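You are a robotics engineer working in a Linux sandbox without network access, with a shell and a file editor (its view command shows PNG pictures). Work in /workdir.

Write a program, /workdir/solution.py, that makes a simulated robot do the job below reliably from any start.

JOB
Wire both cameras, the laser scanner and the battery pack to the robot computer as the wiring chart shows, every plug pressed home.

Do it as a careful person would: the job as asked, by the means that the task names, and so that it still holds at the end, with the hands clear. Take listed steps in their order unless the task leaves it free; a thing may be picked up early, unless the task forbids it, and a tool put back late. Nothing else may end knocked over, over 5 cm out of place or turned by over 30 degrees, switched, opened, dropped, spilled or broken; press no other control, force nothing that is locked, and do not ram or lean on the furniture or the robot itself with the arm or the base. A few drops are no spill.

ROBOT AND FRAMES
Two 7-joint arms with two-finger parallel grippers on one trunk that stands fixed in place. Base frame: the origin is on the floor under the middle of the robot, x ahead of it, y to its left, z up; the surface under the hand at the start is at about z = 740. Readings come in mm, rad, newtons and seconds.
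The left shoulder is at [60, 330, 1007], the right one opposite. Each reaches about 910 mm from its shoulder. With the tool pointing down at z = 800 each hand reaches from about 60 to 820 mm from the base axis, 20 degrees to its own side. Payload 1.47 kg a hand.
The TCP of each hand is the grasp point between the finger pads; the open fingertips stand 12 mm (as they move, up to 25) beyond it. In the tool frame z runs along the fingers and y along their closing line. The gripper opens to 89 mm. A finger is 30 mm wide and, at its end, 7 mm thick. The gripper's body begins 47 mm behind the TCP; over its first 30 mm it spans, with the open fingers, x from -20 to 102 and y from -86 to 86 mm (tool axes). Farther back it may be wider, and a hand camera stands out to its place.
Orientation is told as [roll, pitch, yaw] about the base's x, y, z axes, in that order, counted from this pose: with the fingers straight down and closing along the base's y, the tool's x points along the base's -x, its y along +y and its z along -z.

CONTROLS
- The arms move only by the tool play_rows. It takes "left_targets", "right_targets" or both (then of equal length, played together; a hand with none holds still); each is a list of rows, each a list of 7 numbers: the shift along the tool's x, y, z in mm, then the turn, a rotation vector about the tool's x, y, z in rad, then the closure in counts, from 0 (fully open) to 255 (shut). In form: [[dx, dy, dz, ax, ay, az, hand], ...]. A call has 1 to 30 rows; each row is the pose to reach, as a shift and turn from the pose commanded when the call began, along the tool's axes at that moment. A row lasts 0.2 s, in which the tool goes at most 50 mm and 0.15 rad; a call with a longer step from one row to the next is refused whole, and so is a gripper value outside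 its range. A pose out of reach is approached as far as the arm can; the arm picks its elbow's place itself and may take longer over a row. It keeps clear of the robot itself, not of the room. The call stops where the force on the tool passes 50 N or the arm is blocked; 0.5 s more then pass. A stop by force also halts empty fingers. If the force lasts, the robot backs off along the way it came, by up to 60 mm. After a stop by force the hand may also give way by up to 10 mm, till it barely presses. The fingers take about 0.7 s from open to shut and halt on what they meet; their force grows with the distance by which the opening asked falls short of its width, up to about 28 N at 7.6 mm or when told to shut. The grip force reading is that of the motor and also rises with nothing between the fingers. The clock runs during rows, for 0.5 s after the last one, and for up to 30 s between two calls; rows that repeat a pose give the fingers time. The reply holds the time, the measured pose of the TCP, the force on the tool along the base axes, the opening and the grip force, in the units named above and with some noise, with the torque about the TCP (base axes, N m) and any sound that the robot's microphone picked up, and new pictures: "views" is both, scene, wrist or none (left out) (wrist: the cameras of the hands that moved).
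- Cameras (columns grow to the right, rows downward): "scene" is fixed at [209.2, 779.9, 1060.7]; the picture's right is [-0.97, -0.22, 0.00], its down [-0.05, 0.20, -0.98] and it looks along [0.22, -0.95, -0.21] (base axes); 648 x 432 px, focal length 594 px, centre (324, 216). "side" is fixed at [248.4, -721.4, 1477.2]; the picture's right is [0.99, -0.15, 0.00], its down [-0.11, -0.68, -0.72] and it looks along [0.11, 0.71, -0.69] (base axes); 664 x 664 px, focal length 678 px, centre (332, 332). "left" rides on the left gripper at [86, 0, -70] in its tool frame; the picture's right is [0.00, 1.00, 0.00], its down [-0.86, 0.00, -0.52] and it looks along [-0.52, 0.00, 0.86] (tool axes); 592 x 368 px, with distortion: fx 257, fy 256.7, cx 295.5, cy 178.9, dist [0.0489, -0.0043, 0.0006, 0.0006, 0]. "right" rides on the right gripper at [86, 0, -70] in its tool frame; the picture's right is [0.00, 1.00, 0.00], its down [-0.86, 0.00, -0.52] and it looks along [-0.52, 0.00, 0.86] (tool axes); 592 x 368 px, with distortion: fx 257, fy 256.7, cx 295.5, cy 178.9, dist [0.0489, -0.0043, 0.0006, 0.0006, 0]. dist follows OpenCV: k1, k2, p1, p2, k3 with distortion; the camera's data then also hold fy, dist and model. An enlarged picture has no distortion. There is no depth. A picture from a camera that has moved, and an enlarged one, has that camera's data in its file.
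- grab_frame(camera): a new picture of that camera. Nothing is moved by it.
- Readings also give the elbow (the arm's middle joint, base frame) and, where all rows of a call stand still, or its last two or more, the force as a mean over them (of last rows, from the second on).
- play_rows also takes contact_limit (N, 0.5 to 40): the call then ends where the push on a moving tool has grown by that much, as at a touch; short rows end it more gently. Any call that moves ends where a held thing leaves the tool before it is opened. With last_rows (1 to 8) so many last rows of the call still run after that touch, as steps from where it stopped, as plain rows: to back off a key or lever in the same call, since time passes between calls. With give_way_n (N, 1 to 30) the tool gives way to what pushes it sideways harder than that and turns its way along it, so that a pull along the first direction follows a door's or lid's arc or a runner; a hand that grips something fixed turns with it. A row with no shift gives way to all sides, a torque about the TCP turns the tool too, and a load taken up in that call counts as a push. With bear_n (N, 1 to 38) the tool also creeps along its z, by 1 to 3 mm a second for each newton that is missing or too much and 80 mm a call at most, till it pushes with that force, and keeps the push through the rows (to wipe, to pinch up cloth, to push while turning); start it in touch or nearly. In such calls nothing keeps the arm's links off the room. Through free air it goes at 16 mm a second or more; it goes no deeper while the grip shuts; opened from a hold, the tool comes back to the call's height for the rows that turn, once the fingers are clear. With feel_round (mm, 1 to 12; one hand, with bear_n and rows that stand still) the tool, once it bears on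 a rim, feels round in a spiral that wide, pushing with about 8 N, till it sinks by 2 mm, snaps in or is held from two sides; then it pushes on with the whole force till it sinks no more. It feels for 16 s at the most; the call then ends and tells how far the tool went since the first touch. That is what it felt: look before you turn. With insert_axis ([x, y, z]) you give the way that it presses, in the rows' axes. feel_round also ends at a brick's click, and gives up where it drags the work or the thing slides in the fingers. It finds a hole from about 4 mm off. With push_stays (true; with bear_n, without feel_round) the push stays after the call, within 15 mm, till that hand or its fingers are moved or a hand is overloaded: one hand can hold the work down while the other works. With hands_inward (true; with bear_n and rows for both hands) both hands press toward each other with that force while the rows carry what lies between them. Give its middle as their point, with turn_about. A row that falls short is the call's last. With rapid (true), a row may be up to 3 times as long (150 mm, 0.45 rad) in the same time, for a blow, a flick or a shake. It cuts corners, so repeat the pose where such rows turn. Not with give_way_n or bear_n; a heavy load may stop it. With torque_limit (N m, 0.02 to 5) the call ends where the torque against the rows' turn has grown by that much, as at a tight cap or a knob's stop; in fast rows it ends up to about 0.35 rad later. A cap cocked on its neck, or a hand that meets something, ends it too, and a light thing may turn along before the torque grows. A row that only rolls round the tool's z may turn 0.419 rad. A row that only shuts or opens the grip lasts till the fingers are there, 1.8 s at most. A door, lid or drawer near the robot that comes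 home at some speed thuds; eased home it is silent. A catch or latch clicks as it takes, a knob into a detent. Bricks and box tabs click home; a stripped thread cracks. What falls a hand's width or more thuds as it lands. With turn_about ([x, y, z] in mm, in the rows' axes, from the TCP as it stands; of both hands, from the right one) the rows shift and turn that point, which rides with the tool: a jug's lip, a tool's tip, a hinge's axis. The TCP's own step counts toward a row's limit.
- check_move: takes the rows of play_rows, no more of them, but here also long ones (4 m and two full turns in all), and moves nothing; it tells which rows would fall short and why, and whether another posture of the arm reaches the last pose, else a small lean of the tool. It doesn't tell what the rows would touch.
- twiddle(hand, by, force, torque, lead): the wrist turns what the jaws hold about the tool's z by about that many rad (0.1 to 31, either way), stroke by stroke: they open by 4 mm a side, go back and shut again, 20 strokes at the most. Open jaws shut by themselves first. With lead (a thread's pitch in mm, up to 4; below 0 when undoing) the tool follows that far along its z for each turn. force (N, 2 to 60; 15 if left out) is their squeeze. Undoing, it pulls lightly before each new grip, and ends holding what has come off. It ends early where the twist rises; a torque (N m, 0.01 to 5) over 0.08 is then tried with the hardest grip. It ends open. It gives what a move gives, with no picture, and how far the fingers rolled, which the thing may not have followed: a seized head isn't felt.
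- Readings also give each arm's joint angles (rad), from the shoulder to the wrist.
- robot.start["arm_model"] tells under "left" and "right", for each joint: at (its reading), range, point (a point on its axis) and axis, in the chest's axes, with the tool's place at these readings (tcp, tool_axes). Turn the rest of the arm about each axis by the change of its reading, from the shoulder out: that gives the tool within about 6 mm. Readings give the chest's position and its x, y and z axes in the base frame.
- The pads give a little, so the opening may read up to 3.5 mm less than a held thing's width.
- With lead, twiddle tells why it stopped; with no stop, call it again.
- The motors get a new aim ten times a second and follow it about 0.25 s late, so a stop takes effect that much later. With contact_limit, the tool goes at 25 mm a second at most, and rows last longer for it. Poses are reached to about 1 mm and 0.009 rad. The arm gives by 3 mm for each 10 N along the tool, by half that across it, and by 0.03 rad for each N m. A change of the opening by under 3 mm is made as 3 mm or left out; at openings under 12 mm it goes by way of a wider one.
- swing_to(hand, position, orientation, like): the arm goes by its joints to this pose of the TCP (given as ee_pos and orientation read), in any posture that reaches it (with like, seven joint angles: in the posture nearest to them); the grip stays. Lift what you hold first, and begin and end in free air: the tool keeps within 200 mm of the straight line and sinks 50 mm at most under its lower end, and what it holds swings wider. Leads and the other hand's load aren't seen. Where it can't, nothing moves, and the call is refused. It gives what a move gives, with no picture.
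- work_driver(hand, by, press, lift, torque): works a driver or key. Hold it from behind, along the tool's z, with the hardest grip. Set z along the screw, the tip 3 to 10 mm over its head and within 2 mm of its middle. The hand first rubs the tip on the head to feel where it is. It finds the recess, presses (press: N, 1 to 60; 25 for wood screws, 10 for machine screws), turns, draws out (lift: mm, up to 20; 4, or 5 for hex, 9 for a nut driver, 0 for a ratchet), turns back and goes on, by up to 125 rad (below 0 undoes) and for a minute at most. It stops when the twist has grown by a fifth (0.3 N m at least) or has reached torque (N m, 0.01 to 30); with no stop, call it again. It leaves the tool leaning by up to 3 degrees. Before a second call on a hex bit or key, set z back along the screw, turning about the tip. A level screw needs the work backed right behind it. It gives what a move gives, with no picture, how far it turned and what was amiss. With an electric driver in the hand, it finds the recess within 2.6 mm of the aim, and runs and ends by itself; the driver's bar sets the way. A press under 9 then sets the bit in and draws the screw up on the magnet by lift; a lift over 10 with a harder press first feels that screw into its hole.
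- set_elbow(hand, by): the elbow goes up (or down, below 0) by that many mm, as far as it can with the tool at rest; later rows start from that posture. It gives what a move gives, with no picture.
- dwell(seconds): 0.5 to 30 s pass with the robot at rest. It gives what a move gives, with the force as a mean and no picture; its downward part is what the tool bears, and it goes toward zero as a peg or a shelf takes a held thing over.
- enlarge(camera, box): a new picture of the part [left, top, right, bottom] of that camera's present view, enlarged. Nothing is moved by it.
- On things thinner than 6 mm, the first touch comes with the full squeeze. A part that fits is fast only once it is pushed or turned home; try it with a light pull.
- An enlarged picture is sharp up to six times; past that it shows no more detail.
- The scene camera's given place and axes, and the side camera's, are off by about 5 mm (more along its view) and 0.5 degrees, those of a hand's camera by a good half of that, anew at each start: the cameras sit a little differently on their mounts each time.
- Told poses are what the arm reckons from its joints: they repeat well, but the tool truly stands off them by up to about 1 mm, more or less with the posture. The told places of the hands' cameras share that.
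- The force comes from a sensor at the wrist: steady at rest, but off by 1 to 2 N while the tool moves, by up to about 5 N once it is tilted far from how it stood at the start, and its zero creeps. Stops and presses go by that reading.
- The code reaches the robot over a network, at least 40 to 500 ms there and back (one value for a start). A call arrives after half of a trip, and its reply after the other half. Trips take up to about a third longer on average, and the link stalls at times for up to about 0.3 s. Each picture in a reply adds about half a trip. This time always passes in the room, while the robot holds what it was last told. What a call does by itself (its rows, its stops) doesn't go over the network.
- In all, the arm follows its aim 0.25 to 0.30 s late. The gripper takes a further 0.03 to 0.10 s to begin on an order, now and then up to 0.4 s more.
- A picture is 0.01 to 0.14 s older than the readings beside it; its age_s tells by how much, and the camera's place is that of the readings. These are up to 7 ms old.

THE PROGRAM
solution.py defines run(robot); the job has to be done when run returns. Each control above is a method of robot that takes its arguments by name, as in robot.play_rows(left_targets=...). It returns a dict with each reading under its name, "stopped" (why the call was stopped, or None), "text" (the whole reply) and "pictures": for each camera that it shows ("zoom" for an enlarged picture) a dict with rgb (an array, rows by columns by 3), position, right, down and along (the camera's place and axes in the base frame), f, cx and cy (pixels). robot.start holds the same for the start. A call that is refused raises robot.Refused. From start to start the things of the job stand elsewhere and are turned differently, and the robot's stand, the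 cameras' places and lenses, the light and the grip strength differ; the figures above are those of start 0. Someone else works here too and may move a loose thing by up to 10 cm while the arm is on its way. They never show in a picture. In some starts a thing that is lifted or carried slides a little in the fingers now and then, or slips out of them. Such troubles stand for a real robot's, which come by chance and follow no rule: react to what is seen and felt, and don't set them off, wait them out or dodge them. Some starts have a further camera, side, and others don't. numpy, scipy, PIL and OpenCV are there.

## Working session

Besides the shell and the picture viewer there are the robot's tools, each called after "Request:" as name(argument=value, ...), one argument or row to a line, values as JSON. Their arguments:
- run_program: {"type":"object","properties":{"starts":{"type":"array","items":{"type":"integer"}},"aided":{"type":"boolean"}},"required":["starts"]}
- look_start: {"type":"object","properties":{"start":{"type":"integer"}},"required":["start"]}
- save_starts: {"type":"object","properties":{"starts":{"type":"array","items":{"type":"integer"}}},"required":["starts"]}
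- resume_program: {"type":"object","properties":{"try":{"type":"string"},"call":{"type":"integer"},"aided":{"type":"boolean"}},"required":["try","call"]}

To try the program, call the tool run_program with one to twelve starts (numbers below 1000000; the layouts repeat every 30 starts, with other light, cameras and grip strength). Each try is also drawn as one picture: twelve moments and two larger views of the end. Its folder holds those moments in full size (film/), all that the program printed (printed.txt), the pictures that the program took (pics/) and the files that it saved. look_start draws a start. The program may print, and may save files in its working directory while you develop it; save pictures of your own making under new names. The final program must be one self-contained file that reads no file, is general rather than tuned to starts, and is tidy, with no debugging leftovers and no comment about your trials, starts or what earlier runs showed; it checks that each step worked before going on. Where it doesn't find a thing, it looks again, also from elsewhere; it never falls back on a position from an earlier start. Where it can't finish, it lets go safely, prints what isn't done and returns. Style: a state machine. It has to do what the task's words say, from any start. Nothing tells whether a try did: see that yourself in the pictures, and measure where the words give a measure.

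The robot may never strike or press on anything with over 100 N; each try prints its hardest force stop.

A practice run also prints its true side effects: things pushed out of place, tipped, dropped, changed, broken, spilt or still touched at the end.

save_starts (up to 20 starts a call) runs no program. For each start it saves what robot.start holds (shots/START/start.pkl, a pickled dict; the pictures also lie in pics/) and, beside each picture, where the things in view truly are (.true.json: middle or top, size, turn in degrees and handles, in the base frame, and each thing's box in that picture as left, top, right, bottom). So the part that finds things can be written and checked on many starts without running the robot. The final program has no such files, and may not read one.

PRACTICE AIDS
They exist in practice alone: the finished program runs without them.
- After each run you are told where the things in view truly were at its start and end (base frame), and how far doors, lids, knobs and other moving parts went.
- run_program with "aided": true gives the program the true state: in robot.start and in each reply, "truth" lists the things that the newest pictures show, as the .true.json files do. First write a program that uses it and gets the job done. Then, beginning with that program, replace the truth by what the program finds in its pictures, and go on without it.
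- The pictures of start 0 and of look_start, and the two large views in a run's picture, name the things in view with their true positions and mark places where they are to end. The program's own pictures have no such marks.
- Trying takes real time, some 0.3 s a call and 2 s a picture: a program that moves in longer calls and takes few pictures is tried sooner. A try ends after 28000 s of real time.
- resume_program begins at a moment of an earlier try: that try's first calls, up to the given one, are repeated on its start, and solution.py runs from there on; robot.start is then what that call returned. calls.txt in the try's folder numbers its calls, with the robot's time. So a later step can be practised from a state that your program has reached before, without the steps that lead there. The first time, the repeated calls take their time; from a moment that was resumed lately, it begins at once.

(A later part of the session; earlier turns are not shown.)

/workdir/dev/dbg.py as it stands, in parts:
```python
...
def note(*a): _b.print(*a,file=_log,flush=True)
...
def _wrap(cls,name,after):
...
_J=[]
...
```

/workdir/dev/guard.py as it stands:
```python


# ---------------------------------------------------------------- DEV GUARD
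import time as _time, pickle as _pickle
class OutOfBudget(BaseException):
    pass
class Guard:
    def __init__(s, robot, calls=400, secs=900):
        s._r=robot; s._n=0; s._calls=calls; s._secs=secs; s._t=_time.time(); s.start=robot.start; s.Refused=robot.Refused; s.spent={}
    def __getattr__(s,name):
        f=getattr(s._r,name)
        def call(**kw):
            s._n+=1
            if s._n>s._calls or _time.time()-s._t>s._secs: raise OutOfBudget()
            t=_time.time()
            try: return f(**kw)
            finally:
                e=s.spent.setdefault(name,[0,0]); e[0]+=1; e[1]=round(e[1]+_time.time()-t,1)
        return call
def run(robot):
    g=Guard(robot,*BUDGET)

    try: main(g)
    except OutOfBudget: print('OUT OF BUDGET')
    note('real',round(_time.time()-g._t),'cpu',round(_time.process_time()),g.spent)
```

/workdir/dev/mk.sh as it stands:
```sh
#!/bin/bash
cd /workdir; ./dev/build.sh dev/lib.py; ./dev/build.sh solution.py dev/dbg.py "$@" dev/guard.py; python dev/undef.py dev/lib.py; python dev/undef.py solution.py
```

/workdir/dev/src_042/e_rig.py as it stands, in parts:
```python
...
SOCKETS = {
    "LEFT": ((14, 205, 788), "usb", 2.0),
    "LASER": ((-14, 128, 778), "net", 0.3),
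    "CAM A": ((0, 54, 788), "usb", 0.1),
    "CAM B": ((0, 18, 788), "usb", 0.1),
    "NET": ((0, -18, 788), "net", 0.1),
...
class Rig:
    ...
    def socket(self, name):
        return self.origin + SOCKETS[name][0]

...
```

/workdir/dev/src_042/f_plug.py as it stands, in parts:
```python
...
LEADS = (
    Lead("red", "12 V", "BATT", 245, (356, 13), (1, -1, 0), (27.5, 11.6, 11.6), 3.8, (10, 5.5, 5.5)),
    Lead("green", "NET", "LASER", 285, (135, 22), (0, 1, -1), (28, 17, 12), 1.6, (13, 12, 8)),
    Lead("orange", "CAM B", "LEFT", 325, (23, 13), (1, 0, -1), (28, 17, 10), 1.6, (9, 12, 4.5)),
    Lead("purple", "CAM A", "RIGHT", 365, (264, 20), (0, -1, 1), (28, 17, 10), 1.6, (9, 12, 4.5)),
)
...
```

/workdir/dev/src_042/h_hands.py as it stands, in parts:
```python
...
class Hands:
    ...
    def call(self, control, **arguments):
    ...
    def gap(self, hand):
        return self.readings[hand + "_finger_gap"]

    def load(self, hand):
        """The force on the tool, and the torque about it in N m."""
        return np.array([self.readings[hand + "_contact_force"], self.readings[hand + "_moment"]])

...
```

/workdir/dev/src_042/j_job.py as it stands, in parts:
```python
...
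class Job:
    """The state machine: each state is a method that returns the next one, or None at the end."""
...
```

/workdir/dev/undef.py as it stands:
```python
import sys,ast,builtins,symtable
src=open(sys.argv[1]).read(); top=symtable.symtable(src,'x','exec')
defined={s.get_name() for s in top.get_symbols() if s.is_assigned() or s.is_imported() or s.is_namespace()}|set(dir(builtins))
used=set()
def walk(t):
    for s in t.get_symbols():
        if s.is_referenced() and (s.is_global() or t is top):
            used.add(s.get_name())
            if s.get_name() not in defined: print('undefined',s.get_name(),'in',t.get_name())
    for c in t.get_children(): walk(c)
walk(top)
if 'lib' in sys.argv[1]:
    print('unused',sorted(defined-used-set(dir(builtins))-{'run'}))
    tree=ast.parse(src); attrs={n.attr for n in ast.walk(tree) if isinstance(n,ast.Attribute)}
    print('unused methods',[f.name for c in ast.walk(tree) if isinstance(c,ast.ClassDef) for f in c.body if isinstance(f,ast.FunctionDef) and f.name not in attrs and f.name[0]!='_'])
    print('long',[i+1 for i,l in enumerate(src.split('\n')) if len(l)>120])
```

```bash
cd /workdir && cat > dev/x10.py <<'E'

_last={}; _flag=[None]
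def _seat_log(h,r,t,control,**k):
    if not _J or not _J[0].rig: return
    J=_J[0]
    for th in r.get('truth') or []:
        if th['name'].endswith(' plug'):
            for name in SOCKETS:
                s=J.rig.socket(name); c=np.array(th['centre'])
                L=[l for l in LEADS if name in l.sockets][0]
                if np.hypot(*(c-s)[:2])<5 and 5<c[2]-s[2]<20 and th['name'].startswith(L.name):
                    z=SOCKETS[name][0][2]; foot=z-L.depth; top=z+2*L.half[0]+10
                    v=(c[2]-(foot+top)/2,th['foot_top_z'][0]-foot,th['foot_top_z'][1]-top,th.get('tilt'))
                    if _last.get(name)!=v or (_flag[0] and J.task and J.task.socket==name):
                        note(f'#{h.ncall} SEAT',name,'%.2f %.1f %.1f tilt %s'%v,c[:2],_flag[0] or '',J.task and J.task.socket)
                    _last[name]=v
_wrap(Hands,'call',_seat_log)
_rel=Job.release
def release(s):
    _flag[0]='pressed F%s'%s.hands.load(s.task.hand)[0]; s.hands.call('grab_frame',camera=s.task.hand); _flag[0]='rel'
    try: return _rel(s)
    finally: _flag[0]=None
Job.release=release
def _after_rows(h,r,t,hand,*a,**k):
    if _flag[0]:
        _flag[0]='rel F%s gap %s'%(h.load(hand)[0],h.gap(hand)); h.call('grab_frame',camera=hand)
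_wrap(Hands,'rows',_after_rows)
E
./dev/mk.sh dev/x10.py
```

```text
unused []
unused methods []
long []
```

Request:
run_program(
  starts=[150,156,162,166,173,174,176,178,182],
  aided=true,
)

```text
start 150: the program ran to its end; ended at 558 s after 462 calls; force stops 0; side effects: none; picture: runs/045_start150/film.png
truly, at the start (base frame, mm): green lead middle [336.0, 16.0, 743.0]; green plug middle [338.0, 184.0, 746.0], turned -1.0 degrees; green plug middle [334.0, -151.0, 746.0], turned -1.0 degrees; red lead middle [385.0, -99.0, 743.0]; red plug middle [379.0, 46.0, 746.0], turned 2.0 degrees; red plug middle [389.0, -245.0, 746.0], turned 2.0 degrees; orange lead middle [314.0, -126.0, 743.0]; orange plug middle [317.0, 59.0, 745.0], turned -8.0 degrees; orange plug middle [342.0, -308.0, 745.0], turned 12.0 degrees; purple lead middle [259.0, -62.0, 743.0]; purple plug middle [260.0, 143.0, 745.0], turned 0.0 degrees; purple plug middle [259.0, -267.0, 745.0], turned 0.0 degrees; drive unit middle [288.0, -382.0, 771.0], turned -90.0 degrees; battery middle [395.0, -380.0, 751.0], turned -86.0 degrees; drive unit middle [288.0, -468.0, 771.0], turned -90.0 degrees; motor board middle [395.0, -460.0, 751.0], turned -93.0 degrees
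truly, at the end (base frame, mm): green lead middle [485.0, 31.0, 879.0]; green plug middle [461.0, 100.0, 790.0], turned 91.0 degrees; green plug middle [475.0, -46.0, 801.0], turned -90.0 degrees; red lead middle [485.0, -131.0, 875.0]; red plug middle [475.0, -82.0, 802.0], turned 93.0 degrees; red plug middle [465.0, -156.0, 796.0], turned -92.0 degrees; orange lead middle [494.0, 81.0, 891.0]; orange plug middle [489.0, 177.0, 803.0], turned 91.0 degrees; orange plug middle [475.0, -10.0, 802.0], turned -88.0 degrees; purple lead middle [485.0, -122.0, 877.0]; purple plug middle [475.0, 26.0, 803.0], turned 91.0 degrees; purple plug middle [489.0, -233.0, 803.0], turned -92.0 degrees; drive unit middle [288.0, -382.0, 771.0], turned -90.0 degrees; battery middle [395.0, -380.0, 751.0], turned -86.0 degrees; drive unit middle [288.0, -468.0, 771.0], turned -90.0 degrees; motor board middle [395.0, -460.0, 751.0], turned -93.0 degrees
align: the red plug is not seen in the hand
All eight plugs are home.

start 156: the program ran to its end; ended at 592 s after 500 calls; force stops 0; side effects: none; picture: runs/045_start156/film.png
truly, at the start (base frame, mm): green lead middle [394.0, 6.0, 743.0]; green plug middle [356.0, 168.0, 746.0], turned 14.0 degrees; green plug middle [399.0, -157.0, 746.0], turned -10.0 degrees; red lead middle [402.0, 121.0, 745.0]; red plug middle [430.0, 257.0, 746.0], turned 4.0 degrees; red plug middle [313.0, 13.0, 747.0], turned -51.0 degrees; orange lead middle [339.0, 52.0, 743.0]; orange plug middle [338.0, 237.0, 745.0], turned 0.0 degrees; orange plug middle [340.0, -134.0, 745.0], turned 0.0 degrees; purple lead middle [302.0, -8.0, 743.0]; purple plug middle [299.0, 198.0, 745.0], turned 1.0 degrees; purple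 plug middle [309.0, -213.0, 745.0], turned 1.0 degrees; drive unit middle [337.0, -282.0, 771.0], turned -90.0 degrees; battery middle [445.0, -280.0, 751.0], turned -86.0 degrees
truly, at the end (base frame, mm): green lead middle [544.0, 129.0, 874.0]; green plug middle [511.0, 200.0, 791.0], turned 89.0 degrees; green plug middle [525.0, 54.0, 801.0], turned -90.0 degrees; red lead middle [516.0, -30.0, 878.0]; red plug middle [525.0, 18.0, 803.0], turned 88.0 degrees; red plug middle [514.0, -56.0, 796.0], turned -179.0 degrees; orange lead middle [545.0, 199.0, 883.0]; orange plug middle [539.0, 277.0, 803.0], turned 89.0 degrees; orange plug middle [525.0, 90.0, 803.0], turned -92.0 degrees; purple lead middle [543.0, 2.0, 889.0]; purple plug middle [525.0, 126.0, 803.0], turned 89.0 degrees; purple plug middle [539.0, -133.0, 803.0], turned -90.0 degrees; drive unit middle [337.0, -282.0, 771.0], turned -90.0 degrees; battery middle [445.0, -280.0, 751.0], turned -86.0 degrees; drive unit middle [337.0, -368.0, 771.0], turned -90.0 degrees; motor board middle [445.0, -360.0, 751.0], turned -93.0 degrees
align: the fingers have too little of the orange plug
All eight plugs are home.

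start 162: the program ran to its end; ended at 638 s after 550 calls; force stops 0; side effects: none; picture: runs/045_start162/film.png
truly, at the start (base frame, mm): green lead middle [336.0, 104.0, 743.0]; green plug middle [369.0, 268.0, 746.0], turned -14.0 degrees; green plug middle [311.0, -61.0, 746.0], turned -7.0 degrees; red lead middle [371.0, 55.0, 743.0]; red plug middle [367.0, 201.0, 746.0], turned 1.0 degrees; red plug middle [374.0, -90.0, 746.0], turned 1.0 degrees; orange lead middle [311.0, 168.0, 744.0]; orange plug middle [374.0, 342.0, 745.0], turned -17.0 degrees; orange plug middle [214.0, 13.0, 745.0], turned -44.0 degrees; purple lead middle [280.0, 110.0, 743.0]; purple plug middle [294.0, 314.0, 745.0], turned -4.0 degrees; purple plug middle [266.0, -95.0, 745.0], turned -9.0 degrees; wiring chart middle [709.0, 111.0, 873.0], turned -93.0 degrees; battery middle [395.0, -230.0, 751.0], turned -86.0 degrees; drive unit middle [287.0, -232.0, 771.0], turned -90.0 degrees
truly, at the end (base frame, mm): green lead middle [502.0, 176.0, 866.0]; green plug middle [461.0, 250.0, 791.0], turned 92.0 degrees; green plug middle [475.0, 104.0, 801.0], turned -91.0 degrees; red lead middle [473.0, 40.0, 879.0]; red plug middle [475.0, 68.0, 802.0], turned 146.0 degrees; red plug middle [464.0, -6.0, 796.0], turned -91.0 degrees; orange lead middle [477.0, 204.0, 833.0]; orange plug middle [475.0, 140.0, 803.0], turned 88.0 degrees; orange plug middle [488.0, 327.0, 803.0], turned -91.0 degrees; purple lead middle [471.0, 46.0, 838.0]; purple plug middle [475.0, 176.0, 803.0], turned 88.0 degrees; purple plug middle [489.0, -83.0, 803.0], turned -92.0 degrees; drive unit middle [287.0, -232.0, 771.0], turned -90.0 degrees; battery middle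 [395.0, -230.0, 751.0], turned -86.0 degrees; drive unit middle [287.0, -318.0, 771.0], turned -90.0 degrees; motor board middle [395.0, -310.0, 751.0], turned -93.0 degrees
All eight plugs are home.

start 166: the program ran to its end; ended at 619 s after 437 calls; force stops 0; side effects: none; picture: runs/045_start166/film.png
truly, at the start (base frame, mm): green lead middle [409.0, 87.0, 743.0]; green plug middle [387.0, 253.0, 746.0], turned 7.0 degrees; green plug middle [430.0, -79.0, 746.0], turned 7.0 degrees; red lead middle [489.0, 36.0, 743.0]; red plug middle [505.0, 181.0, 746.0], turned -7.0 degrees; red plug middle [472.0, -108.0, 746.0], turned -7.0 degrees; orange lead middle [414.0, -68.0, 743.0]; orange plug middle [380.0, 115.0, 745.0], turned 10.0 degrees; orange plug middle [447.0, -250.0, 745.0], turned 10.0 degrees; purple lead middle [327.0, 26.0, 743.0]; purple plug middle [313.0, 231.0, 745.0], turned 4.0 degrees; purple plug middle [342.0, -179.0, 745.0], turned 4.0 degrees; drive unit middle [388.0, -332.0, 771.0], turned -90.0 degrees; battery middle [495.0, -330.0, 751.0], turned -86.0 degrees; wiring chart middle [790.0, 51.0, 873.0], turned -94.0 degrees; drive unit middle [388.0, -418.0, 771.0], turned -90.0 degrees
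truly, at the end (base frame, mm): green lead middle [578.0, 68.0, 879.0]; green plug middle [561.0, 150.0, 791.0], turned 90.0 degrees; green plug middle [575.0, 4.0, 801.0], turned -89.0 degrees; red lead middle [575.0, -83.0, 875.0]; red plug middle [565.0, -106.0, 796.0], turned 86.0 degrees; red plug middle [575.0, -32.0, 802.0], turned -92.0 degrees; orange lead middle [584.0, 144.0, 890.0]; orange plug middle [589.0, 227.0, 803.0], turned 89.0 degrees; orange plug middle [575.0, 40.0, 803.0], turned -89.0 degrees; purple lead middle [585.0, -63.0, 887.0]; purple plug middle [575.0, 76.0, 803.0], turned 92.0 degrees; purple plug middle [588.0, -183.0, 803.0], turned -88.0 degrees; drive unit middle [388.0, -332.0, 771.0], turned -90.0 degrees; battery middle [495.0, -330.0, 751.0], turned -86.0 degrees; drive unit middle [388.0, -418.0, 771.0], turned -90.0 degrees; motor board middle [495.0, -410.0, 751.0], turned -93.0 degrees
take: the right hand ended 10 mm short (stopped in row 6 (right hand):
All eight plugs are home.

start 173: the program ran to its end; ended at 592 s after 420 calls; force stops 0; side effects: none; picture: runs/045_start173/film.png
truly, at the start (base frame, mm): green lead middle [461.0, -69.0, 743.0]; green plug middle [456.0, 98.0, 746.0], turned 2.0 degrees; green plug middle [467.0, -236.0, 746.0], turned 2.0 degrees; red lead middle [544.0, 92.0, 743.0]; red plug middle [533.0, 237.0, 746.0], turned 4.0 degrees; red plug middle [553.0, -53.0, 746.0], turned 4.0 degrees; orange lead middle [428.0, 28.0, 743.0]; orange plug middle [433.0, 213.0, 745.0], turned -2.0 degrees; orange plug middle [422.0, -158.0, 745.0], turned -2.0 degrees; purple lead middle [370.0, 48.0, 743.0]; purple plug middle [367.0, 254.0, 745.0], turned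 1.0 degrees; purple plug middle [372.0, -157.0, 745.0], turned 1.0 degrees; drive unit middle [438.0, -332.0, 771.0], turned -90.0 degrees; battery middle [545.0, -330.0, 751.0], turned -86.0 degrees; drive unit middle [438.0, -418.0, 771.0], turned -90.0 degrees
truly, at the end (base frame, mm): green lead middle [632.0, 69.0, 878.0]; green plug middle [611.0, 150.0, 791.0], turned 92.0 degrees; green plug middle [625.0, 4.0, 801.0], turned -90.0 degrees; red lead middle [615.0, -76.0, 878.0]; red plug middle [615.0, -106.0, 796.0], turned 150.0 degrees; red plug middle [625.0, -32.0, 802.0], turned -88.0 degrees; orange lead middle [643.0, 132.0, 891.0]; orange plug middle [639.0, 227.0, 803.0], turned 89.0 degrees; orange plug middle [625.0, 40.0, 803.0], turned -92.0 degrees; purple lead middle [641.0, -62.0, 886.0]; purple plug middle [625.0, 76.0, 803.0], turned 88.0 degrees; purple plug middle [639.0, -183.0, 803.0], turned -88.0 degrees; drive unit middle [438.0, -332.0, 771.0], turned -90.0 degrees; battery middle [545.0, -330.0, 751.0], turned -86.0 degrees; drive unit middle [438.0, -418.0, 771.0], turned -90.0 degrees; motor board middle [545.0, -410.0, 751.0], turned -93.0 degrees
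All eight plugs are home.

start 174: the program ran to its end; ended at 686 s after 593 calls; force stops 0; side effects: none; picture: runs/045_start174/film.png
truly, at the start (base frame, mm): green lead middle [330.0, -64.0, 743.0]; green plug middle [324.0, 100.0, 746.0], turned -7.0 degrees; green plug middle [342.0, -229.0, 746.0], turned -4.0 degrees; red lead middle [375.0, -136.0, 744.0]; red plug middle [329.0, 1.0, 746.0], turned 25.0 degrees; red plug middle [399.0, -280.0, 746.0], turned 8.0 degrees; orange lead middle [335.0, -86.0, 744.0]; orange plug middle [381.0, 92.0, 745.0], turned -8.0 degrees; orange plug middle [289.0, -265.0, 745.0], turned -9.0 degrees; purple lead middle [249.0, -125.0, 743.0]; purple plug middle [233.0, 80.0, 745.0], turned 5.0 degrees; purple plug middle [266.0, -330.0, 745.0], turned 5.0 degrees; top deck middle [505.0, -470.0, 748.0], turned -88.0 degrees; battery middle [395.0, -430.0, 751.0], turned -86.0 degrees; wiring chart middle [713.0, -145.0, 873.0], turned -87.0 degrees; drive unit middle [287.0, -432.0, 771.0], turned -90.0 degrees
truly, at the end (base frame, mm): green lead middle [477.0, -20.0, 881.0]; green plug middle [461.0, 50.0, 790.0], turned 90.0 degrees; green plug middle [475.0, -96.0, 801.0], turned -91.0 degrees; red lead middle [484.0, -177.0, 878.0]; red plug middle [475.0, -132.0, 802.0], turned 60.0 degrees; red plug middle [466.0, -207.0, 797.0], turned -105.0 degrees; orange lead middle [504.0, 25.0, 885.0]; orange plug middle [489.0, 127.0, 803.0], turned 91.0 degrees; orange plug middle [475.0, -60.0, 803.0], turned -92.0 degrees; purple lead middle [490.0, -163.0, 887.0]; purple plug middle [475.0, -24.0, 803.0], turned 92.0 degrees; purple plug middle [489.0, -283.0, 803.0], turned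 -91.0 degrees; drive unit middle [287.0, -432.0, 771.0], turned -90.0 degrees; battery middle [395.0, -430.0, 751.0], turned -86.0 degrees; drive unit middle [287.0, -518.0, 771.0], turned -90.0 degrees; motor board middle [395.0, -510.0, 751.0], turned -93.0 degrees
inspect: the plug in BATT is not home
All eight plugs are home.

start 176: the program ran to its end; ended at 503 s after 447 calls; force stops 0; side effects: none; picture: runs/045_start176/film.png
truly, at the start (base frame, mm): green lead middle [397.0, -76.0, 743.0]; green plug middle [377.0, 91.0, 746.0], turned 8.0 degrees; green plug middle [424.0, -241.0, 746.0], turned 13.0 degrees; red lead middle [427.0, 0.0, 743.0]; red plug middle [428.0, 146.0, 746.0], turned -1.0 degrees; red plug middle [427.0, -145.0, 746.0], turned 2.0 degrees; orange lead middle [336.0, -65.0, 743.0]; orange plug middle [328.0, 120.0, 745.0], turned 2.0 degrees; orange plug middle [343.0, -250.0, 745.0], turned 2.0 degrees; purple lead middle [293.0, -13.0, 743.0]; purple plug middle [297.0, 193.0, 745.0], turned -1.0 degrees; purple plug middle [289.0, -218.0, 745.0], turned -1.0 degrees; drive unit middle [338.0, -382.0, 771.0], turned -90.0 degrees; battery middle [445.0, -380.0, 751.0], turned -86.0 degrees; top deck middle [555.0, -420.0, 748.0], turned -88.0 degrees; motor board middle [445.0, -460.0, 751.0], turned -93.0 degrees
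truly, at the end (base frame, mm): green lead middle [533.0, 29.0, 879.0]; green plug middle [511.0, 100.0, 791.0], turned 90.0 degrees; green plug middle [525.0, -46.0, 801.0], turned -91.0 degrees; red lead middle [518.0, -130.0, 876.0]; red plug middle [515.0, -155.0, 796.0], turned 87.0 degrees; red plug middle [525.0, -82.0, 803.0], turned -89.0 degrees; orange lead middle [524.0, 89.0, 830.0]; orange plug middle [539.0, 177.0, 802.0], turned 90.0 degrees; orange plug middle [525.0, -10.0, 803.0], turned -88.0 degrees; purple lead middle [547.0, -112.0, 884.0]; purple plug middle [525.0, 26.0, 803.0], turned 89.0 degrees; purple plug middle [539.0, -233.0, 803.0], turned -88.0 degrees; drive unit middle [338.0, -382.0, 771.0], turned -90.0 degrees; battery middle [445.0, -380.0, 751.0], turned -86.0 degrees; drive unit middle [338.0, -468.0, 771.0], turned -90.0 degrees; motor board middle [445.0, -460.0, 751.0], turned -93.0 degrees
All eight plugs are home.

start 178: the program ran to its end; ended at 596 s after 448 calls; force stops 0; side effects: none; picture: runs/045_start178/film.png
truly, at the start (base frame, mm): green lead middle [364.0, 52.0, 744.0]; green plug middle [380.0, 219.0, 746.0], turned -5.0 degrees; green plug middle [327.0, -109.0, 746.0], turned -21.0 degrees; red lead middle [442.0, 108.0, 743.0]; red plug middle [451.0, 254.0, 746.0], turned -4.0 degrees; red plug middle [431.0, -37.0, 746.0], turned -4.0 degrees; orange lead middle [344.0, -6.0, 743.0]; orange plug middle [311.0, 176.0, 745.0], turned 9.0 degrees; orange plug middle [374.0, -189.0, 745.0], turned 5.0 degrees; purple lead middle [280.0, 52.0, 743.0]; purple plug middle [267.0, 258.0, 745.0], turned 4.0 degrees; purple plug middle [293.0, -153.0, 745.0], turned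 4.0 degrees; battery middle [445.0, -280.0, 751.0], turned -86.0 degrees; drive unit middle [338.0, -282.0, 771.0], turned -90.0 degrees; wiring chart middle [751.0, -67.0, 873.0], turned -91.0 degrees; top deck middle [555.0, -320.0, 748.0], turned -88.0 degrees
truly, at the end (base frame, mm): green lead middle [533.0, 130.0, 879.0]; green plug middle [511.0, 200.0, 791.0], turned 92.0 degrees; green plug middle [525.0, 54.0, 801.0], turned -91.0 degrees; red lead middle [520.0, -35.0, 876.0]; red plug middle [515.0, -56.0, 796.0], turned 117.0 degrees; red plug middle [525.0, 17.0, 803.0], turned -84.0 degrees; orange lead middle [538.0, 194.0, 890.0]; orange plug middle [539.0, 277.0, 802.0], turned 90.0 degrees; orange plug middle [525.0, 90.0, 803.0], turned -90.0 degrees; purple lead middle [541.0, -13.0, 886.0]; purple plug middle [525.0, 126.0, 803.0], turned 91.0 degrees; purple plug middle [539.0, -133.0, 803.0], turned -87.0 degrees; drive unit middle [338.0, -282.0, 771.0], turned -90.0 degrees; battery middle [445.0, -280.0, 751.0], turned -86.0 degrees; drive unit middle [338.0, -368.0, 771.0], turned -90.0 degrees; motor board middle [445.0, -360.0, 751.0], turned -93.0 degrees
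All eight plugs are home.

start 182: the program ran to its end; ended at 501 s after 449 calls; force stops 0; side effects: none; picture: runs/045_start182/film.png
truly, at the start (base frame, mm): green lead middle [326.0, 33.0, 743.0]; green plug middle [304.0, 199.0, 746.0], turned 7.0 degrees; green plug middle [347.0, -133.0, 746.0], turned 7.0 degrees; red lead middle [377.0, -79.0, 743.0]; red plug middle [347.0, 64.0, 746.0], turned 12.0 degrees; red plug middle [407.0, -221.0, 746.0], turned 12.0 degrees; orange lead middle [311.0, -84.0, 743.0]; orange plug middle [268.0, 97.0, 745.0], turned 13.0 degrees; orange plug middle [354.0, -264.0, 745.0], turned 13.0 degrees; purple lead middle [242.0, 50.0, 743.0]; purple plug middle [260.0, 254.0, 745.0], turned -5.0 degrees; purple plug middle [224.0, -155.0, 745.0], turned -5.0 degrees; drive unit middle [288.0, -332.0, 771.0], turned -90.0 degrees; battery middle [395.0, -330.0, 751.0], turned -86.0 degrees; drive unit middle [288.0, -418.0, 771.0], turned -90.0 degrees; motor board middle [395.0, -410.0, 751.0], turned -93.0 degrees
truly, at the end (base frame, mm): green lead middle [489.0, 96.0, 870.0]; green plug middle [461.0, 150.0, 791.0], turned 91.0 degrees; green plug middle [475.0, 4.0, 801.0], turned -92.0 degrees; red lead middle [490.0, -60.0, 874.0]; red plug middle [474.0, -32.0, 802.0], turned 120.0 degrees; red plug middle [465.0, -106.0, 796.0], turned -120.0 degrees; orange lead middle [506.0, 118.0, 873.0]; orange plug middle [489.0, 227.0, 802.0], turned 92.0 degrees; orange plug middle [475.0, 40.0, 803.0], turned -91.0 degrees; purple lead middle [497.0, -70.0, 867.0]; purple plug middle [475.0, 76.0, 803.0], turned 90.0 degrees; purple plug middle [489.0, -182.0, 803.0], turned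 -92.0 degrees; drive unit middle [288.0, -332.0, 771.0], turned -90.0 degrees; battery middle [395.0, -330.0, 751.0], turned -86.0 degrees; motor board middle [395.0, -410.0, 751.0], turned -93.0 degrees; top deck middle [505.0, -370.0, 748.0], turned -88.0 degrees
align: the purple plug is not seen in the hand
All eight plugs are home.
```

```bash
cd /workdir && for s in 178 176 156; do echo == $s; grep 'SEAT\| press \|!!\|MISSES' runs/045_start$s/log.txt | sed 's/  */ /g' | cut -c1-150; done | head -190
```

```text
== 178
#63 SEAT 12 V 5.25 5.0 5.5 tilt 1 [525. 18.] 12 V
#64 SEAT 12 V 4.25 5.0 4.5 tilt 1 [525. 18.] 12 V
#65 SEAT 12 V 0.25 0.0 0.5 tilt 1 [525. 18.] 12 V
 press 1 release SNAP at [ 0.1 -0.2 2.9] 0.8@4 1.8@6 2.9@8 3.7@10 4.6@14 8.5@10 8.7@14 8.7@19 end [ 0.5 -0.1] [1.8 0.9]
#68 SEAT 12 V 0.25 0.0 0.5 tilt 1 [525. 18.] pressed F[ 2.9 -3.4 18.2] 12 V
#69 SEAT 12 V 0.25 0.0 0.5 tilt 1 [525. 18.] rel 12 V
#70 SEAT 12 V 0.25 0.0 0.5 tilt 1 [525. 18.] rel F[ 4.7 -2.7 0.1] gap 11.6 12 V
#71 SEAT 12 V 0.25 0.0 0.5 tilt 1 [525. 18.] rel F[ 4.7 -2.7 0.1] gap 11.6 12 V
#72 SEAT 12 V 0.25 0.0 0.5 tilt 1 [525. 18.] rel F[ 4.9 -3. -0.4] gap 16.4 12 V
#73 SEAT 12 V 0.25 0.0 0.5 tilt 1 [525. 18.] rel F[ 4.9 -3. -0.4] gap 16.4 12 V
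#74 SEAT 12 V 0.25 0.0 0.5 tilt 1 [525. 18.] rel F[ 5. -2.8 -0.6] gap 16.4 12 V
#75 SEAT 12 V 0.25 0.0 0.5 tilt 1 [525. 18.] rel F[ 5. -2.8 -0.6] gap 16.4 12 V
#76 SEAT 12 V 0.25 0.0 0.5 tilt 1 [525. 18.] rel F[ 5. -2.8 -0.6] gap 16.4 12 V
#77 SEAT 12 V 0.25 0.0 0.5 tilt 1 [525. 18.] rel F[ 5. -2.8 -0.6] gap 16.4 12 V
#78 SEAT 12 V 0.25 0.0 0.5 tilt 1 [525. 18.] rel F[ 5. -2.8 -0.6] gap 16.4 12 V
#105 SEAT BATT 5.25 5.0 5.5 tilt 1 [515. -56.] BATT
#106 SEAT BATT 0.25 0.0 0.5 tilt 1 [515. -56.] BATT
#107 SEAT BATT 0.25 0.0 0.5 tilt 0 [515. -56.] BATT
 press 1 release SNAP at [-0.2 -0.1 2.7] 1.5@4 2.2@7 3.7@8 4.1@12 8.8@8 8.9@12 8.9@17 end [ 0.1 -0.6] [0.6 0.1]
#109 SEAT BATT 0.25 0.0 0.5 tilt 0 [515. -56.] pressed F[ 1.7 -0.8 14. ] BATT
#110 SEAT BATT 0.25 0.0 0.5 tilt 0 [515. -56.] rel BATT
#111 SEAT BATT 0.25 0.0 0.5 tilt 0 [515. -56.] rel F[ 2.6 -1. -2.2] gap 15.9 BATT
#112 SEAT BATT 0.25 0.0 0.5 tilt 0 [515. -56.] rel F[ 2.6 -1. -2.2] gap 15.9 BATT
#113 SEAT BATT 0.25 0.0 0.5 tilt 0 [515. -56.] rel F[ 2.6 -1. -2.6] gap 16.4 BATT
#114 SEAT BATT 0.25 0.0 0.5 tilt 1 [515. -56.] rel F[ 2.6 -1. -2.6] gap 16.4 BATT
#115 SEAT BATT 0.25 0.0 0.5 tilt 1 [515. -56.] rel F[ 2.6 -0.7 -2.9] gap 16.4 BATT
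#116 SEAT BATT 0.25 0.0 0.5 tilt 1 [515. -56.] rel F[ 2.6 -0.7 -2.9] gap 16.4 BATT
#117 SEAT BATT 0.25 0.0 0.5 tilt 1 [515. -56.] rel F[ 2.6 -0.7 -2.9] gap 16.4 BATT
#118 SEAT BATT 0.25 0.0 0.5 tilt 1 [515. -56.] rel F[ 2.6 -0.7 -2.9] gap 16.4 BATT
#149 SEAT NET 6.50 6.0 7.0 tilt 1 [525. 55.] NET
#150 SEAT NET 5.50 5.0 6.0 tilt 1 [525. 54.] NET
#151 SEAT NET 4.50 4.0 5.0 tilt 1 [525. 54.] NET
#152 SEAT NET 4.50 4.0 4.0 tilt 1 [525. 55.] NET
#153 SEAT NET 0.50 0.0 0.0 tilt 1 [525. 55.] NET
 press 1 release SNAP at [-0. 0.1 2.5] 2.4@2 4.0@5 6.3@4 7.3@8 8.1@12 8.8@15 12.5@11 12.6@16 12.6@22 end [ 0.2 -0.1] [ 2.1 -0.9]
#156 SEAT NET -0.50 0.0 0.0 tilt 1 [525. 54.] pressed F[-1.6 0.2 23. ] NET
#157 SEAT NET 0.50 0.0 0.0 tilt 1 [525. 54.] rel NET
#158 SEAT NET 0.50 0.0 0.0 tilt 1 [525. 54.] rel F[ 1.5 -1.5 2.1] gap 16.8 NET
#159 SEAT NET 0.50 0.0 0.0 tilt 1 [525. 54.] rel F[ 1.5 -1.5 2.1] gap 16.8 NET
#160 SEAT NET 0.50 0.0 0.0 tilt 1 [525. 54.] rel F[ 0.5 -0.8 0.7] gap 22.0 NET
#161 SEAT NET 0.50 0.0 0.0 tilt 1 [525. 54.] rel F[ 0.5 -0.8 0.7] gap 22.0 NET
#162 SEAT NET 0.50 0.0 0.0 tilt 1 [525. 54.] rel F[ 0.4 -0.4 0.6] gap 22.0 NET
#163 SEAT NET 0.50 0.0 0.0 tilt 1 [525. 54.] rel F[ 0.4 -0.4 0.6] gap 22.0 NET
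#164 SEAT NET 0.50 0.0 0.0 tilt 1 [525. 54.] rel F[ 0.4 -0.4 0.6] gap 22.0 NET
#165 SEAT NET 0.50 0.0 0.0 tilt 1 [525. 54.] rel F[ 0.4 -0.4 0.6] gap 22.0 NET
#228 SEAT LASER 6.50 6.0 7.0 tilt 0 [511. 200.] LASER
#229 SEAT LASER 5.50 6.0 6.0 tilt 0 [511. 200.] LASER
#231 SEAT LASER 5.50 5.0 5.0 tilt 1 [511. 200.] LASER
#232 SEAT LASER 4.50 5.0 5.0 tilt 1 [511. 200.] LASER
#233 SEAT LASER -0.50 0.0 0.0 tilt 1 [511. 200.] LASER
 press 1 release SNAP at [0.1 0.3 2.9] 2.3@2 3.3@4 6.3@4 6.8@8 6.9@8 7.7@11 8.0@13 13.0@11 13.0@16 13.0@17 end [-0.1 0.1] [-0.6 -0.9]
#236 SEAT LASER -0.50 0.0 0.0 tilt 1 [511. 200.] pressed F[ 4.5 -1.7 16.8] LASER
#237 SEAT LASER 0.50 0.0 0.0 tilt 1 [511. 200.] rel LASER
#238 SEAT LASER 0.50 0.0 0.0 tilt 1 [511. 200.] rel F[ 5. -2.2 1.7] gap 16.8 LASER
#239 SEAT LASER 0.50 0.0 0.0 tilt 1 [511. 200.] rel F[ 5. -2.2 1.7] gap 16.8 LASER
#240 SEAT LASER 0.50 0.0 0.0 tilt 1 [511. 200.] rel F[ 4.4 -2.8 -0.1] gap 22.0 LASER
#241 SEAT LASER 0.50 0.0 0.0 tilt 1 [511. 200.] rel F[ 4.4 -2.8 -0.1] gap 22.0 LASER
#242 SEAT LASER 0.50 0.0 0.0 tilt 1 [511. 200.] rel F[ 4.3 -3. 0.1] gap 22.0 LASER
#243 SEAT LASER 0.50 0.0 0.0 tilt 1 [511. 200.] rel F[ 4.3 -3. 0.1] gap 22.0 LASER
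#244 SEAT LASER 0.50 0.0 0.0 tilt 1 [511. 200.] rel F[ 4.3 -3. 0.1] gap 22.0 LASER
#245 SEAT LASER 0.50 0.0 0.0 tilt 1 [511. 200.] rel F[ 4.3 -3. 0.1] gap 22.0 LASER
#246 SEAT LASER 0.50 0.0 0.0 tilt 1 [511. 200.] rel F[ 4.3 -3. 0.1] gap 22.0 LASER
#280 SEAT CAM B 4.50 4.0 5.0 tilt 1 [525. 90.] CAM B
#281 SEAT CAM B 3.50 4.0 4.0 tilt 1 [525. 90.] CAM B
#282 SEAT CAM B 0.50 0.0 0.0 tilt 1 [525. 90.] CAM B
#283 SEAT CAM B -0.50 0.0 0.0 tilt 1 [525. 90.] CAM B
 press 1 release SNAP at [ 0.1 -0. 2.6] 1.0@4 1.6@6 1.8@8 3.4@10 4.0@12 4.5@15 8.6@12 8.7@18 end [0.2 0.1] [1.2 2.2]
#284 SEAT CAM B -0.50 0.0 0.0 tilt 1 [525. 90.] pressed F[ 2.8 -5. 17.9] CAM B
#285 SEAT CAM B -0.50 0.0 0.0 tilt 1 [525. 90.] rel CAM B
#286 SEAT CAM B -0.50 0.0 0.0 tilt 1 [525. 90.] rel F[ 4.2 -2.7 0.1] gap 17.2 CAM B
#287 SEAT CAM B -0.50 0.0 0.0 tilt 1 [525. 90.] rel F[ 4.2 -2.7 0.1] gap 17.2 CAM B
#288 SEAT CAM B -0.50 0.0 0.0 tilt 1 [525. 90.] rel F[ 4. -2.9 -0.3] gap 22.0 CAM B
#289 SEAT CAM B -0.50 0.0 0.0 tilt 1 [525. 90.] rel F[ 4. -2.9 -0.3] gap 22.0 CAM B
#290 SEAT CAM B -0.50 0.0 0.0 tilt 1 [525. 90.] rel F[ 4. -2.6 -0.4] gap 22.0 CAM B
#291 SEAT 12 V 1.25 0.0 1.5 tilt 4 [525. 17.] rel F[ 4. -2.6 -0.4] gap 22.0 CAM B
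#291 SEAT CAM B -0.50 0.0 0.0 tilt 1 [525. 90.] rel F[ 4. -2.6 -0.4] gap 22.0 CAM B
#292 SEAT CAM B -0.50 0.0 0.0 tilt 1 [525. 90.] rel F[ 4. -2.6 -0.4] gap 22.0 CAM B
#293 SEAT CAM B -0.50 0.0 0.0 tilt 1 [525. 90.] rel F[ 4. -2.6 -0.4] gap 22.0 CAM B
#294 SEAT CAM B -0.50 0.0 0.0 tilt 1 [525. 90.] rel F[ 4. -2.6 -0.4] gap 22.0 CAM B
#307 SEAT CAM B -0.50 0.0 0.0 tilt 0 [525. 90.] LEFT
#321 SEAT LEFT 5.50 5.0 5.0 tilt 0 [539. 277.] LEFT
#322 SEAT LEFT 4.50 4.0 4.0 tilt 0 [539. 277.] LEFT
#323 SEAT LEFT 0.50 0.0 0.0 tilt 0 [539. 277.] LEFT
#324 SEAT LEFT -0.50 0.0 0.0 tilt 0 [539. 277.] LEFT
 press 1 release SNAP at [ 0.2 -0.1 3. ] 1.6@3 2.8@7 4.1@9 5.0@15 8.9@8 9.2@14 9.2@21 end [-0.6 -0.1] [ 1.4 -0.8]
#326 SEAT LEFT -0.50 0.0 0.0 tilt 0 [539. 277.] pressed F[-0.6 0. 21.9] LEFT
#327 SEAT LEFT -0.50 0.0 0.0 tilt 0 [539. 277.] rel LEFT
#328 SEAT LEFT -0.50 0.0 0.0 tilt 0 [539. 277.] rel F[ 1.1 -0.5 1.7] gap 16.8 LEFT
#329 SEAT LEFT -0.50 0.0 0.0 tilt 0 [539. 277.] rel F[ 1.1 -0.5 1.7] gap 16.8 LEFT
#330 SEAT LEFT -0.50 0.0 0.0 tilt 0 [539. 277.] rel F[ 0.7 -0.5 0.8] gap 22.0 LEFT
#331 SEAT LEFT -0.50 0.0 0.0 tilt 0 [539. 277.] rel F[ 0.7 -0.5 0.8] gap 22.0 LEFT
#332 SEAT LEFT -0.50 0.0 0.0 tilt 0 [539. 277.] rel F[ 0.8 -0.5 0.8] gap 22.0 LEFT
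#333 SEAT LEFT -0.50 0.0 0.0 tilt 0 [539. 277.] rel F[ 0.8 -0.5 0.8] gap 22.0 LEFT
#334 SEAT LEFT -0.50 0.0 0.0 tilt 0 [539. 277.] rel F[ 0.8 -0.5 0.8] gap 22.0 LEFT
#361 SEAT LASER 0.50 0.0 0.0 tilt 0 [511. 200.] CAM A
#365 SEAT CAM A 5.50 5.0 5.0 tilt 0 [525. 126.] CAM A
#366 SEAT CAM A 4.50 5.0 5.0 tilt 0 [525. 126.] CAM A
#367 SEAT CAM A 4.50 4.0 4.0 tilt 1 [525. 126.] CAM A
#368 SEAT CAM A 0.50 0.0 0.0 tilt 1 [525. 126.] CAM A
#369 SEAT CAM A -0.50 0.0 0.0 tilt 0 [525. 126.] CAM A
#370 SEAT CAM A -0.50 0.0 0.0 tilt 1 [525. 126.] CAM A
 press 1 release SNAP at [-0. 0. 2.3] 1.1@3 2.3@5 2.6@8 3.8@9 4.1@12 4.8@14 9.3@11 9.2@16 9.3@18 end [0.2 0.3] [-0.2 0.3]
#371 SEAT CAM A -0.50 0.0 0.0 tilt 1 [525. 126.] pressed F[ 4. -3. 18.] CAM A
#372 SEAT CAM A -0.50 0.0 0.0 tilt 1 [525. 126.] rel CAM A
#373 SEAT CAM A 0.50 0.0 0.0 tilt 1 [525. 126.] rel F[ 4.5 -2.8 0.6] gap 16.8 CAM A
#374 SEAT CAM A 0.50 0.0 0.0 tilt 1 [525. 126.] rel F[ 4.5 -2.8 0.6] gap 16.8 CAM A
#375 SEAT CAM A 0.50 0.0 0.0 tilt 1 [525. 126.] rel F[ 4.3 -2.8 0. ] gap 22.0 CAM A
#376 SEAT CAM A 0.50 0.0 0.0 tilt 1 [525. 126.] rel F[ 4.3 -2.8 0. ] gap 22.0 CAM A
#377 SEAT CAM A 0.50 0.0 0.0 tilt 1 [525. 126.] rel F[ 4. -2.9 -0.6] gap 22.0 CAM A
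#378 SEAT CAM A 0.50 0.0 0.0 tilt 1 [525. 126.] rel F[ 4. -2.9 -0.6] gap 22.0 CAM A
#379 SEAT CAM A 0.50 0.0 0.0 tilt 1 [525. 126.] rel F[ 4. -2.9 -0.6] gap 22.0 CAM A
#380 SEAT CAM A 0.50 0.0 0.0 tilt 1 [525. 126.] rel F[ 4. -2.9 -0.6] gap 22.0 CAM A
#381 SEAT CAM A 0.50 0.0 0.0 tilt 1 [525. 126.] rel F[ 4. -2.9 -0.6] gap 22.0 CAM A
#396 SEAT CAM A 0.50 0.0 0.0 tilt 0 [525. 126.] RIGHT
#400 SEAT 12 V 1.25 1.0 1.5 tilt 4 [525. 17.] RIGHT
#409 SEAT CAM B 0.50 0.0 0.0 tilt 0 [525. 90.] RIGHT
#410 SEAT RIGHT 4.50 5.0 5.0 tilt 0 [ 539. -133.] RIGHT
#411 SEAT RIGHT 4.50 4.0 5.0 tilt 1 [ 539. -133.] RIGHT
#412 SEAT RIGHT -0.50 0.0 0.0 tilt 0 [ 539. -133.] RIGHT
#413 SEAT RIGHT -0.50 0.0 0.0 tilt 1 [ 539. -133.] RIGHT
 press 1 release SNAP at [-0.7 -0.4 2.2] 1.6@3 2.7@6 3.0@9 4.7@11 5.1@13 9.5@10 9.5@16 9.6@20 end [-0.4 0.2] [1. 0.]
#415 SEAT RIGHT -0.50 0.0 0.0 tilt 1 [ 539. -133.] pressed F[ 3.1 -3.1 19.5] RIGHT
#416 SEAT RIGHT -0.50 0.0 0.0 tilt 1 [ 539. -133.] rel RIGHT
#417 SEAT RIGHT 0.50 0.0 0.0 tilt 1 [ 539. -133.] rel F[ 4.3 -3.3 1. ] gap 16.8 RIGHT
#418 SEAT RIGHT 0.50 0.0 0.0 tilt 0 [ 539. -133.] rel F[ 4.3 -3.3 1. ] gap 16.8 RIGHT
#419 SEAT RIGHT 0.50 0.0 0.0 tilt 0 [ 539. -133.] rel F[ 4.4 -3.5 0.2] gap 22.0 RIGHT
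#420 SEAT RIGHT 0.50 0.0 0.0 tilt 0 [ 539. -133.] rel F[ 4.4 -3.5 0.2] gap 22.0 RIGHT
#421 SEAT RIGHT 0.50 0.0 0.0 tilt 0 [ 539. -133.] rel F[ 4.2 -3.3 0.2] gap 22.0 RIGHT
#422 SEAT RIGHT 0.50 0.0 0.0 tilt 0 [ 539. -133.] rel F[ 4.2 -3.3 0.2] gap 22.0 RIGHT
#423 SEAT RIGHT 0.50 0.0 0.0 tilt 0 [ 539. -133.] rel F[ 4.2 -3.3 0.2] gap 22.0 RIGHT
#424 SEAT RIGHT 0.50 0.0 0.0 tilt 0 [ 539. -133.] rel F[ 4.2 -3.3 0.2] gap 22.0 RIGHT
#425 SEAT RIGHT 0.50 0.0 0.0 tilt 0 [ 539. -133.] rel F[ 4.2 -3.3 0.2] gap 22.0 RIGHT
#446 MISSES 8 12 V=0.6 BATT=0.4 CAM A=0.0 CAM B=0.1 LASER=0.3 LEFT=0.6 NET=0.2 RIGHT=0.6
!! All eight plugs are home.
== 176
#59 SEAT NET 5.50 6.0 6.0 tilt 1 [525. -46.] NET
#60 SEAT NET 5.50 5.0 5.0 tilt 1 [525. -46.] NET
#61 SEAT NET 5.50 5.0 5.0 tilt 0 [525. -46.] NET
#62 SEAT NET 4.50 4.0 4.0 tilt 1 [525. -46.] NET
#63 SEAT NET 0.50 0.0 0.0 tilt 1 [525. -45.] NET
#65 SEAT NET -0.50 0.0 0.0 tilt 1 [525. -46.] NET
 press 1 release SNAP at [-0.3 0.2 2.3] 2.7@2 4.0@4 4.4@6 7.4@7 7.5@8 7.8@12 8.9@13 12.9@10 12.9@15 13.1@17 end [ 0.8 -0.5] [ 0.4 -0.7]
#66 SEAT NET -0.50 0.0 0.0 tilt 1 [525. -46.] pressed F[ 0.2 1.4 19.8] NET
#67 SEAT NET 0.50 0.0 0.0 tilt 1 [525. -46.] rel NET
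#68 SEAT NET 0.50 0.0 0.0 tilt 1 [525. -46.] rel F[1.6 0.3 3.3] gap 17.3 NET
#69 SEAT NET 0.50 0.0 0.0 tilt 1 [525. -46.] rel F[1.6 0.3 3.3] gap 17.3 NET
#70 SEAT NET 0.50 0.0 0.0 tilt 1 [525. -46.] rel F[0.7 0.9 2.4] gap 22.7 NET
#71 SEAT NET 0.50 0.0 0.0 tilt 1 [525. -46.] rel F[0.7 0.9 2.4] gap 22.7 NET
#72 SEAT NET 0.50 0.0 0.0 tilt 1 [525. -46.] rel F[1. 0.7 2.4] gap 22.7 NET
#73 SEAT NET 0.50 0.0 0.0 tilt 1 [525. -46.] rel F[1. 0.7 2.4] gap 22.7 NET
#74 SEAT NET 0.50 0.0 0.0 tilt 1 [525. -46.] rel F[1. 0.7 2.4] gap 22.7 NET
#75 SEAT NET 0.50 0.0 0.0 tilt 1 [525. -46.] rel F[1. 0.7 2.4] gap 22.7 NET
#103 SEAT NET 0.50 0.0 0.0 tilt 0 [525. -46.] None
 press 1 back_out at [ 0.3 -0.4 2.6] 2.7@2 2.8@6 2.8@13 end [-0.5 0.1] [ 2.1 -1.6]
#143 SEAT LASER 6.50 7.0 7.0 tilt 0 [511. 100.] LASER
#144 SEAT LASER 5.50 6.0 6.0 tilt 0 [511. 100.] LASER
#145 SEAT LASER 4.50 5.0 5.0 tilt 0 [511. 100.] LASER
#146 SEAT LASER 4.50 4.0 4.0 tilt 0 [511. 100.] LASER
#147 SEAT LASER 0.50 0.0 0.0 tilt 0 [511. 100.] LASER
#148 SEAT LASER -0.50 0.0 0.0 tilt 1 [511. 100.] LASER
 press 2 release SNAP at [ 1. -0.3 2.8] 2.6@2 3.8@5 6.5@3 7.3@8 8.1@11 8.7@13 13.2@9 13.4@15 13.4@18 end [ 0. -0.] [ 0.9 -0.4]
#150 SEAT LASER -0.50 0.0 0.0 tilt 1 [511. 100.] pressed F[-0.4 0.9 20.5] LASER
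#151 SEAT LASER 0.50 0.0 0.0 tilt 1 [511. 100.] rel LASER
#152 SEAT LASER 0.50 0.0 0.0 tilt 1 [511. 100.] rel F[1.2 0.5 4.2] gap 17.3 LASER
#153 SEAT LASER 0.50 0.0 0.0 tilt 1 [511. 100.] rel F[1.2 0.5 4.2] gap 17.3 LASER
#154 SEAT LASER 0.50 0.0 0.0 tilt 1 [511. 100.] rel F[0.5 0.4 3. ] gap 22.7 LASER
#155 SEAT LASER 0.50 0.0 0.0 tilt 1 [511. 100.] rel F[0.5 0.4 3. ] gap 22.7 LASER
#156 SEAT LASER 0.50 0.0 0.0 tilt 1 [511. 100.] rel F[0.7 0.6 2.6] gap 22.7 LASER
#157 SEAT LASER 0.50 0.0 0.0 tilt 1 [511. 100.] rel F[0.7 0.6 2.6] gap 22.7 LASER
#158 SEAT LASER 0.50 0.0 0.0 tilt 1 [511. 100.] rel F[0.7 0.6 2.6] gap 22.7 LASER
#159 SEAT LASER 0.50 0.0 0.0 tilt 1 [511. 100.] rel F[0.7 0.6 2.6] gap 22.7 LASER
#192 SEAT 12 V 5.25 5.0 5.5 tilt 2 [524. -82.] 12 V
#193 SEAT 12 V 4.25 4.0 4.5 tilt 2 [524. -82.] 12 V
#194 SEAT 12 V 0.25 0.0 0.5 tilt 2 [524. -82.] 12 V
#196 SEAT 12 V 0.25 0.0 0.5 tilt 3 [524. -82.] 12 V
 press 1 release SNAP at [-0. -0.2 2.5] 1.5@4 2.3@6 3.5@8 4.1@11 5.3@15 8.9@11 9.0@15 9.0@21 end [0.7 0.1] [-0. 0.3]
#197 SEAT 12 V 0.25 0.0 0.5 tilt 3 [524. -82.] pressed F[ 0.3 -0.1 21.4] 12 V
#198 SEAT 12 V 0.25 0.0 1.5 tilt 3 [524. -82.] rel 12 V
#199 SEAT 12 V 0.25 0.0 1.5 tilt 3 [524. -82.] rel F[0.4 0.3 1.7] gap 11.5 12 V
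#200 SEAT 12 V 0.25 0.0 1.5 tilt 2 [524. -82.] rel F[0.4 0.3 1.7] gap 11.5 12 V
#201 SEAT 12 V 0.25 0.0 1.5 tilt 2 [524. -82.] rel F[0.2 0. 0.5] gap 16.6 12 V
#202 SEAT 12 V 0.25 0.0 1.5 tilt 2 [524. -82.] rel F[0.2 0. 0.5] gap 16.6 12 V
#203 SEAT 12 V 0.25 0.0 1.5 tilt 2 [524. -82.] rel F[0.1 0.2 0.7] gap 16.6 12 V
#204 SEAT 12 V 0.25 0.0 1.5 tilt 2 [524. -82.] rel F[0.1 0.2 0.7] gap 16.6 12 V
#205 SEAT 12 V 0.25 0.0 1.5 tilt 2 [524. -82.] rel F[0.1 0.2 0.7] gap 16.6 12 V
#206 SEAT 12 V 0.25 0.0 1.5 tilt 2 [524. -82.] rel F[0.1 0.2 0.7] gap 16.6 12 V
#207 SEAT 12 V 0.25 0.0 1.5 tilt 2 [524. -82.] rel F[0.1 0.2 0.7] gap 16.6 12 V
#223 SEAT 12 V 1.25 1.0 1.5 tilt 2 [524. -82.] BATT
#224 SEAT 12 V 1.25 1.0 0.5 tilt 2 [524. -82.] BATT
```

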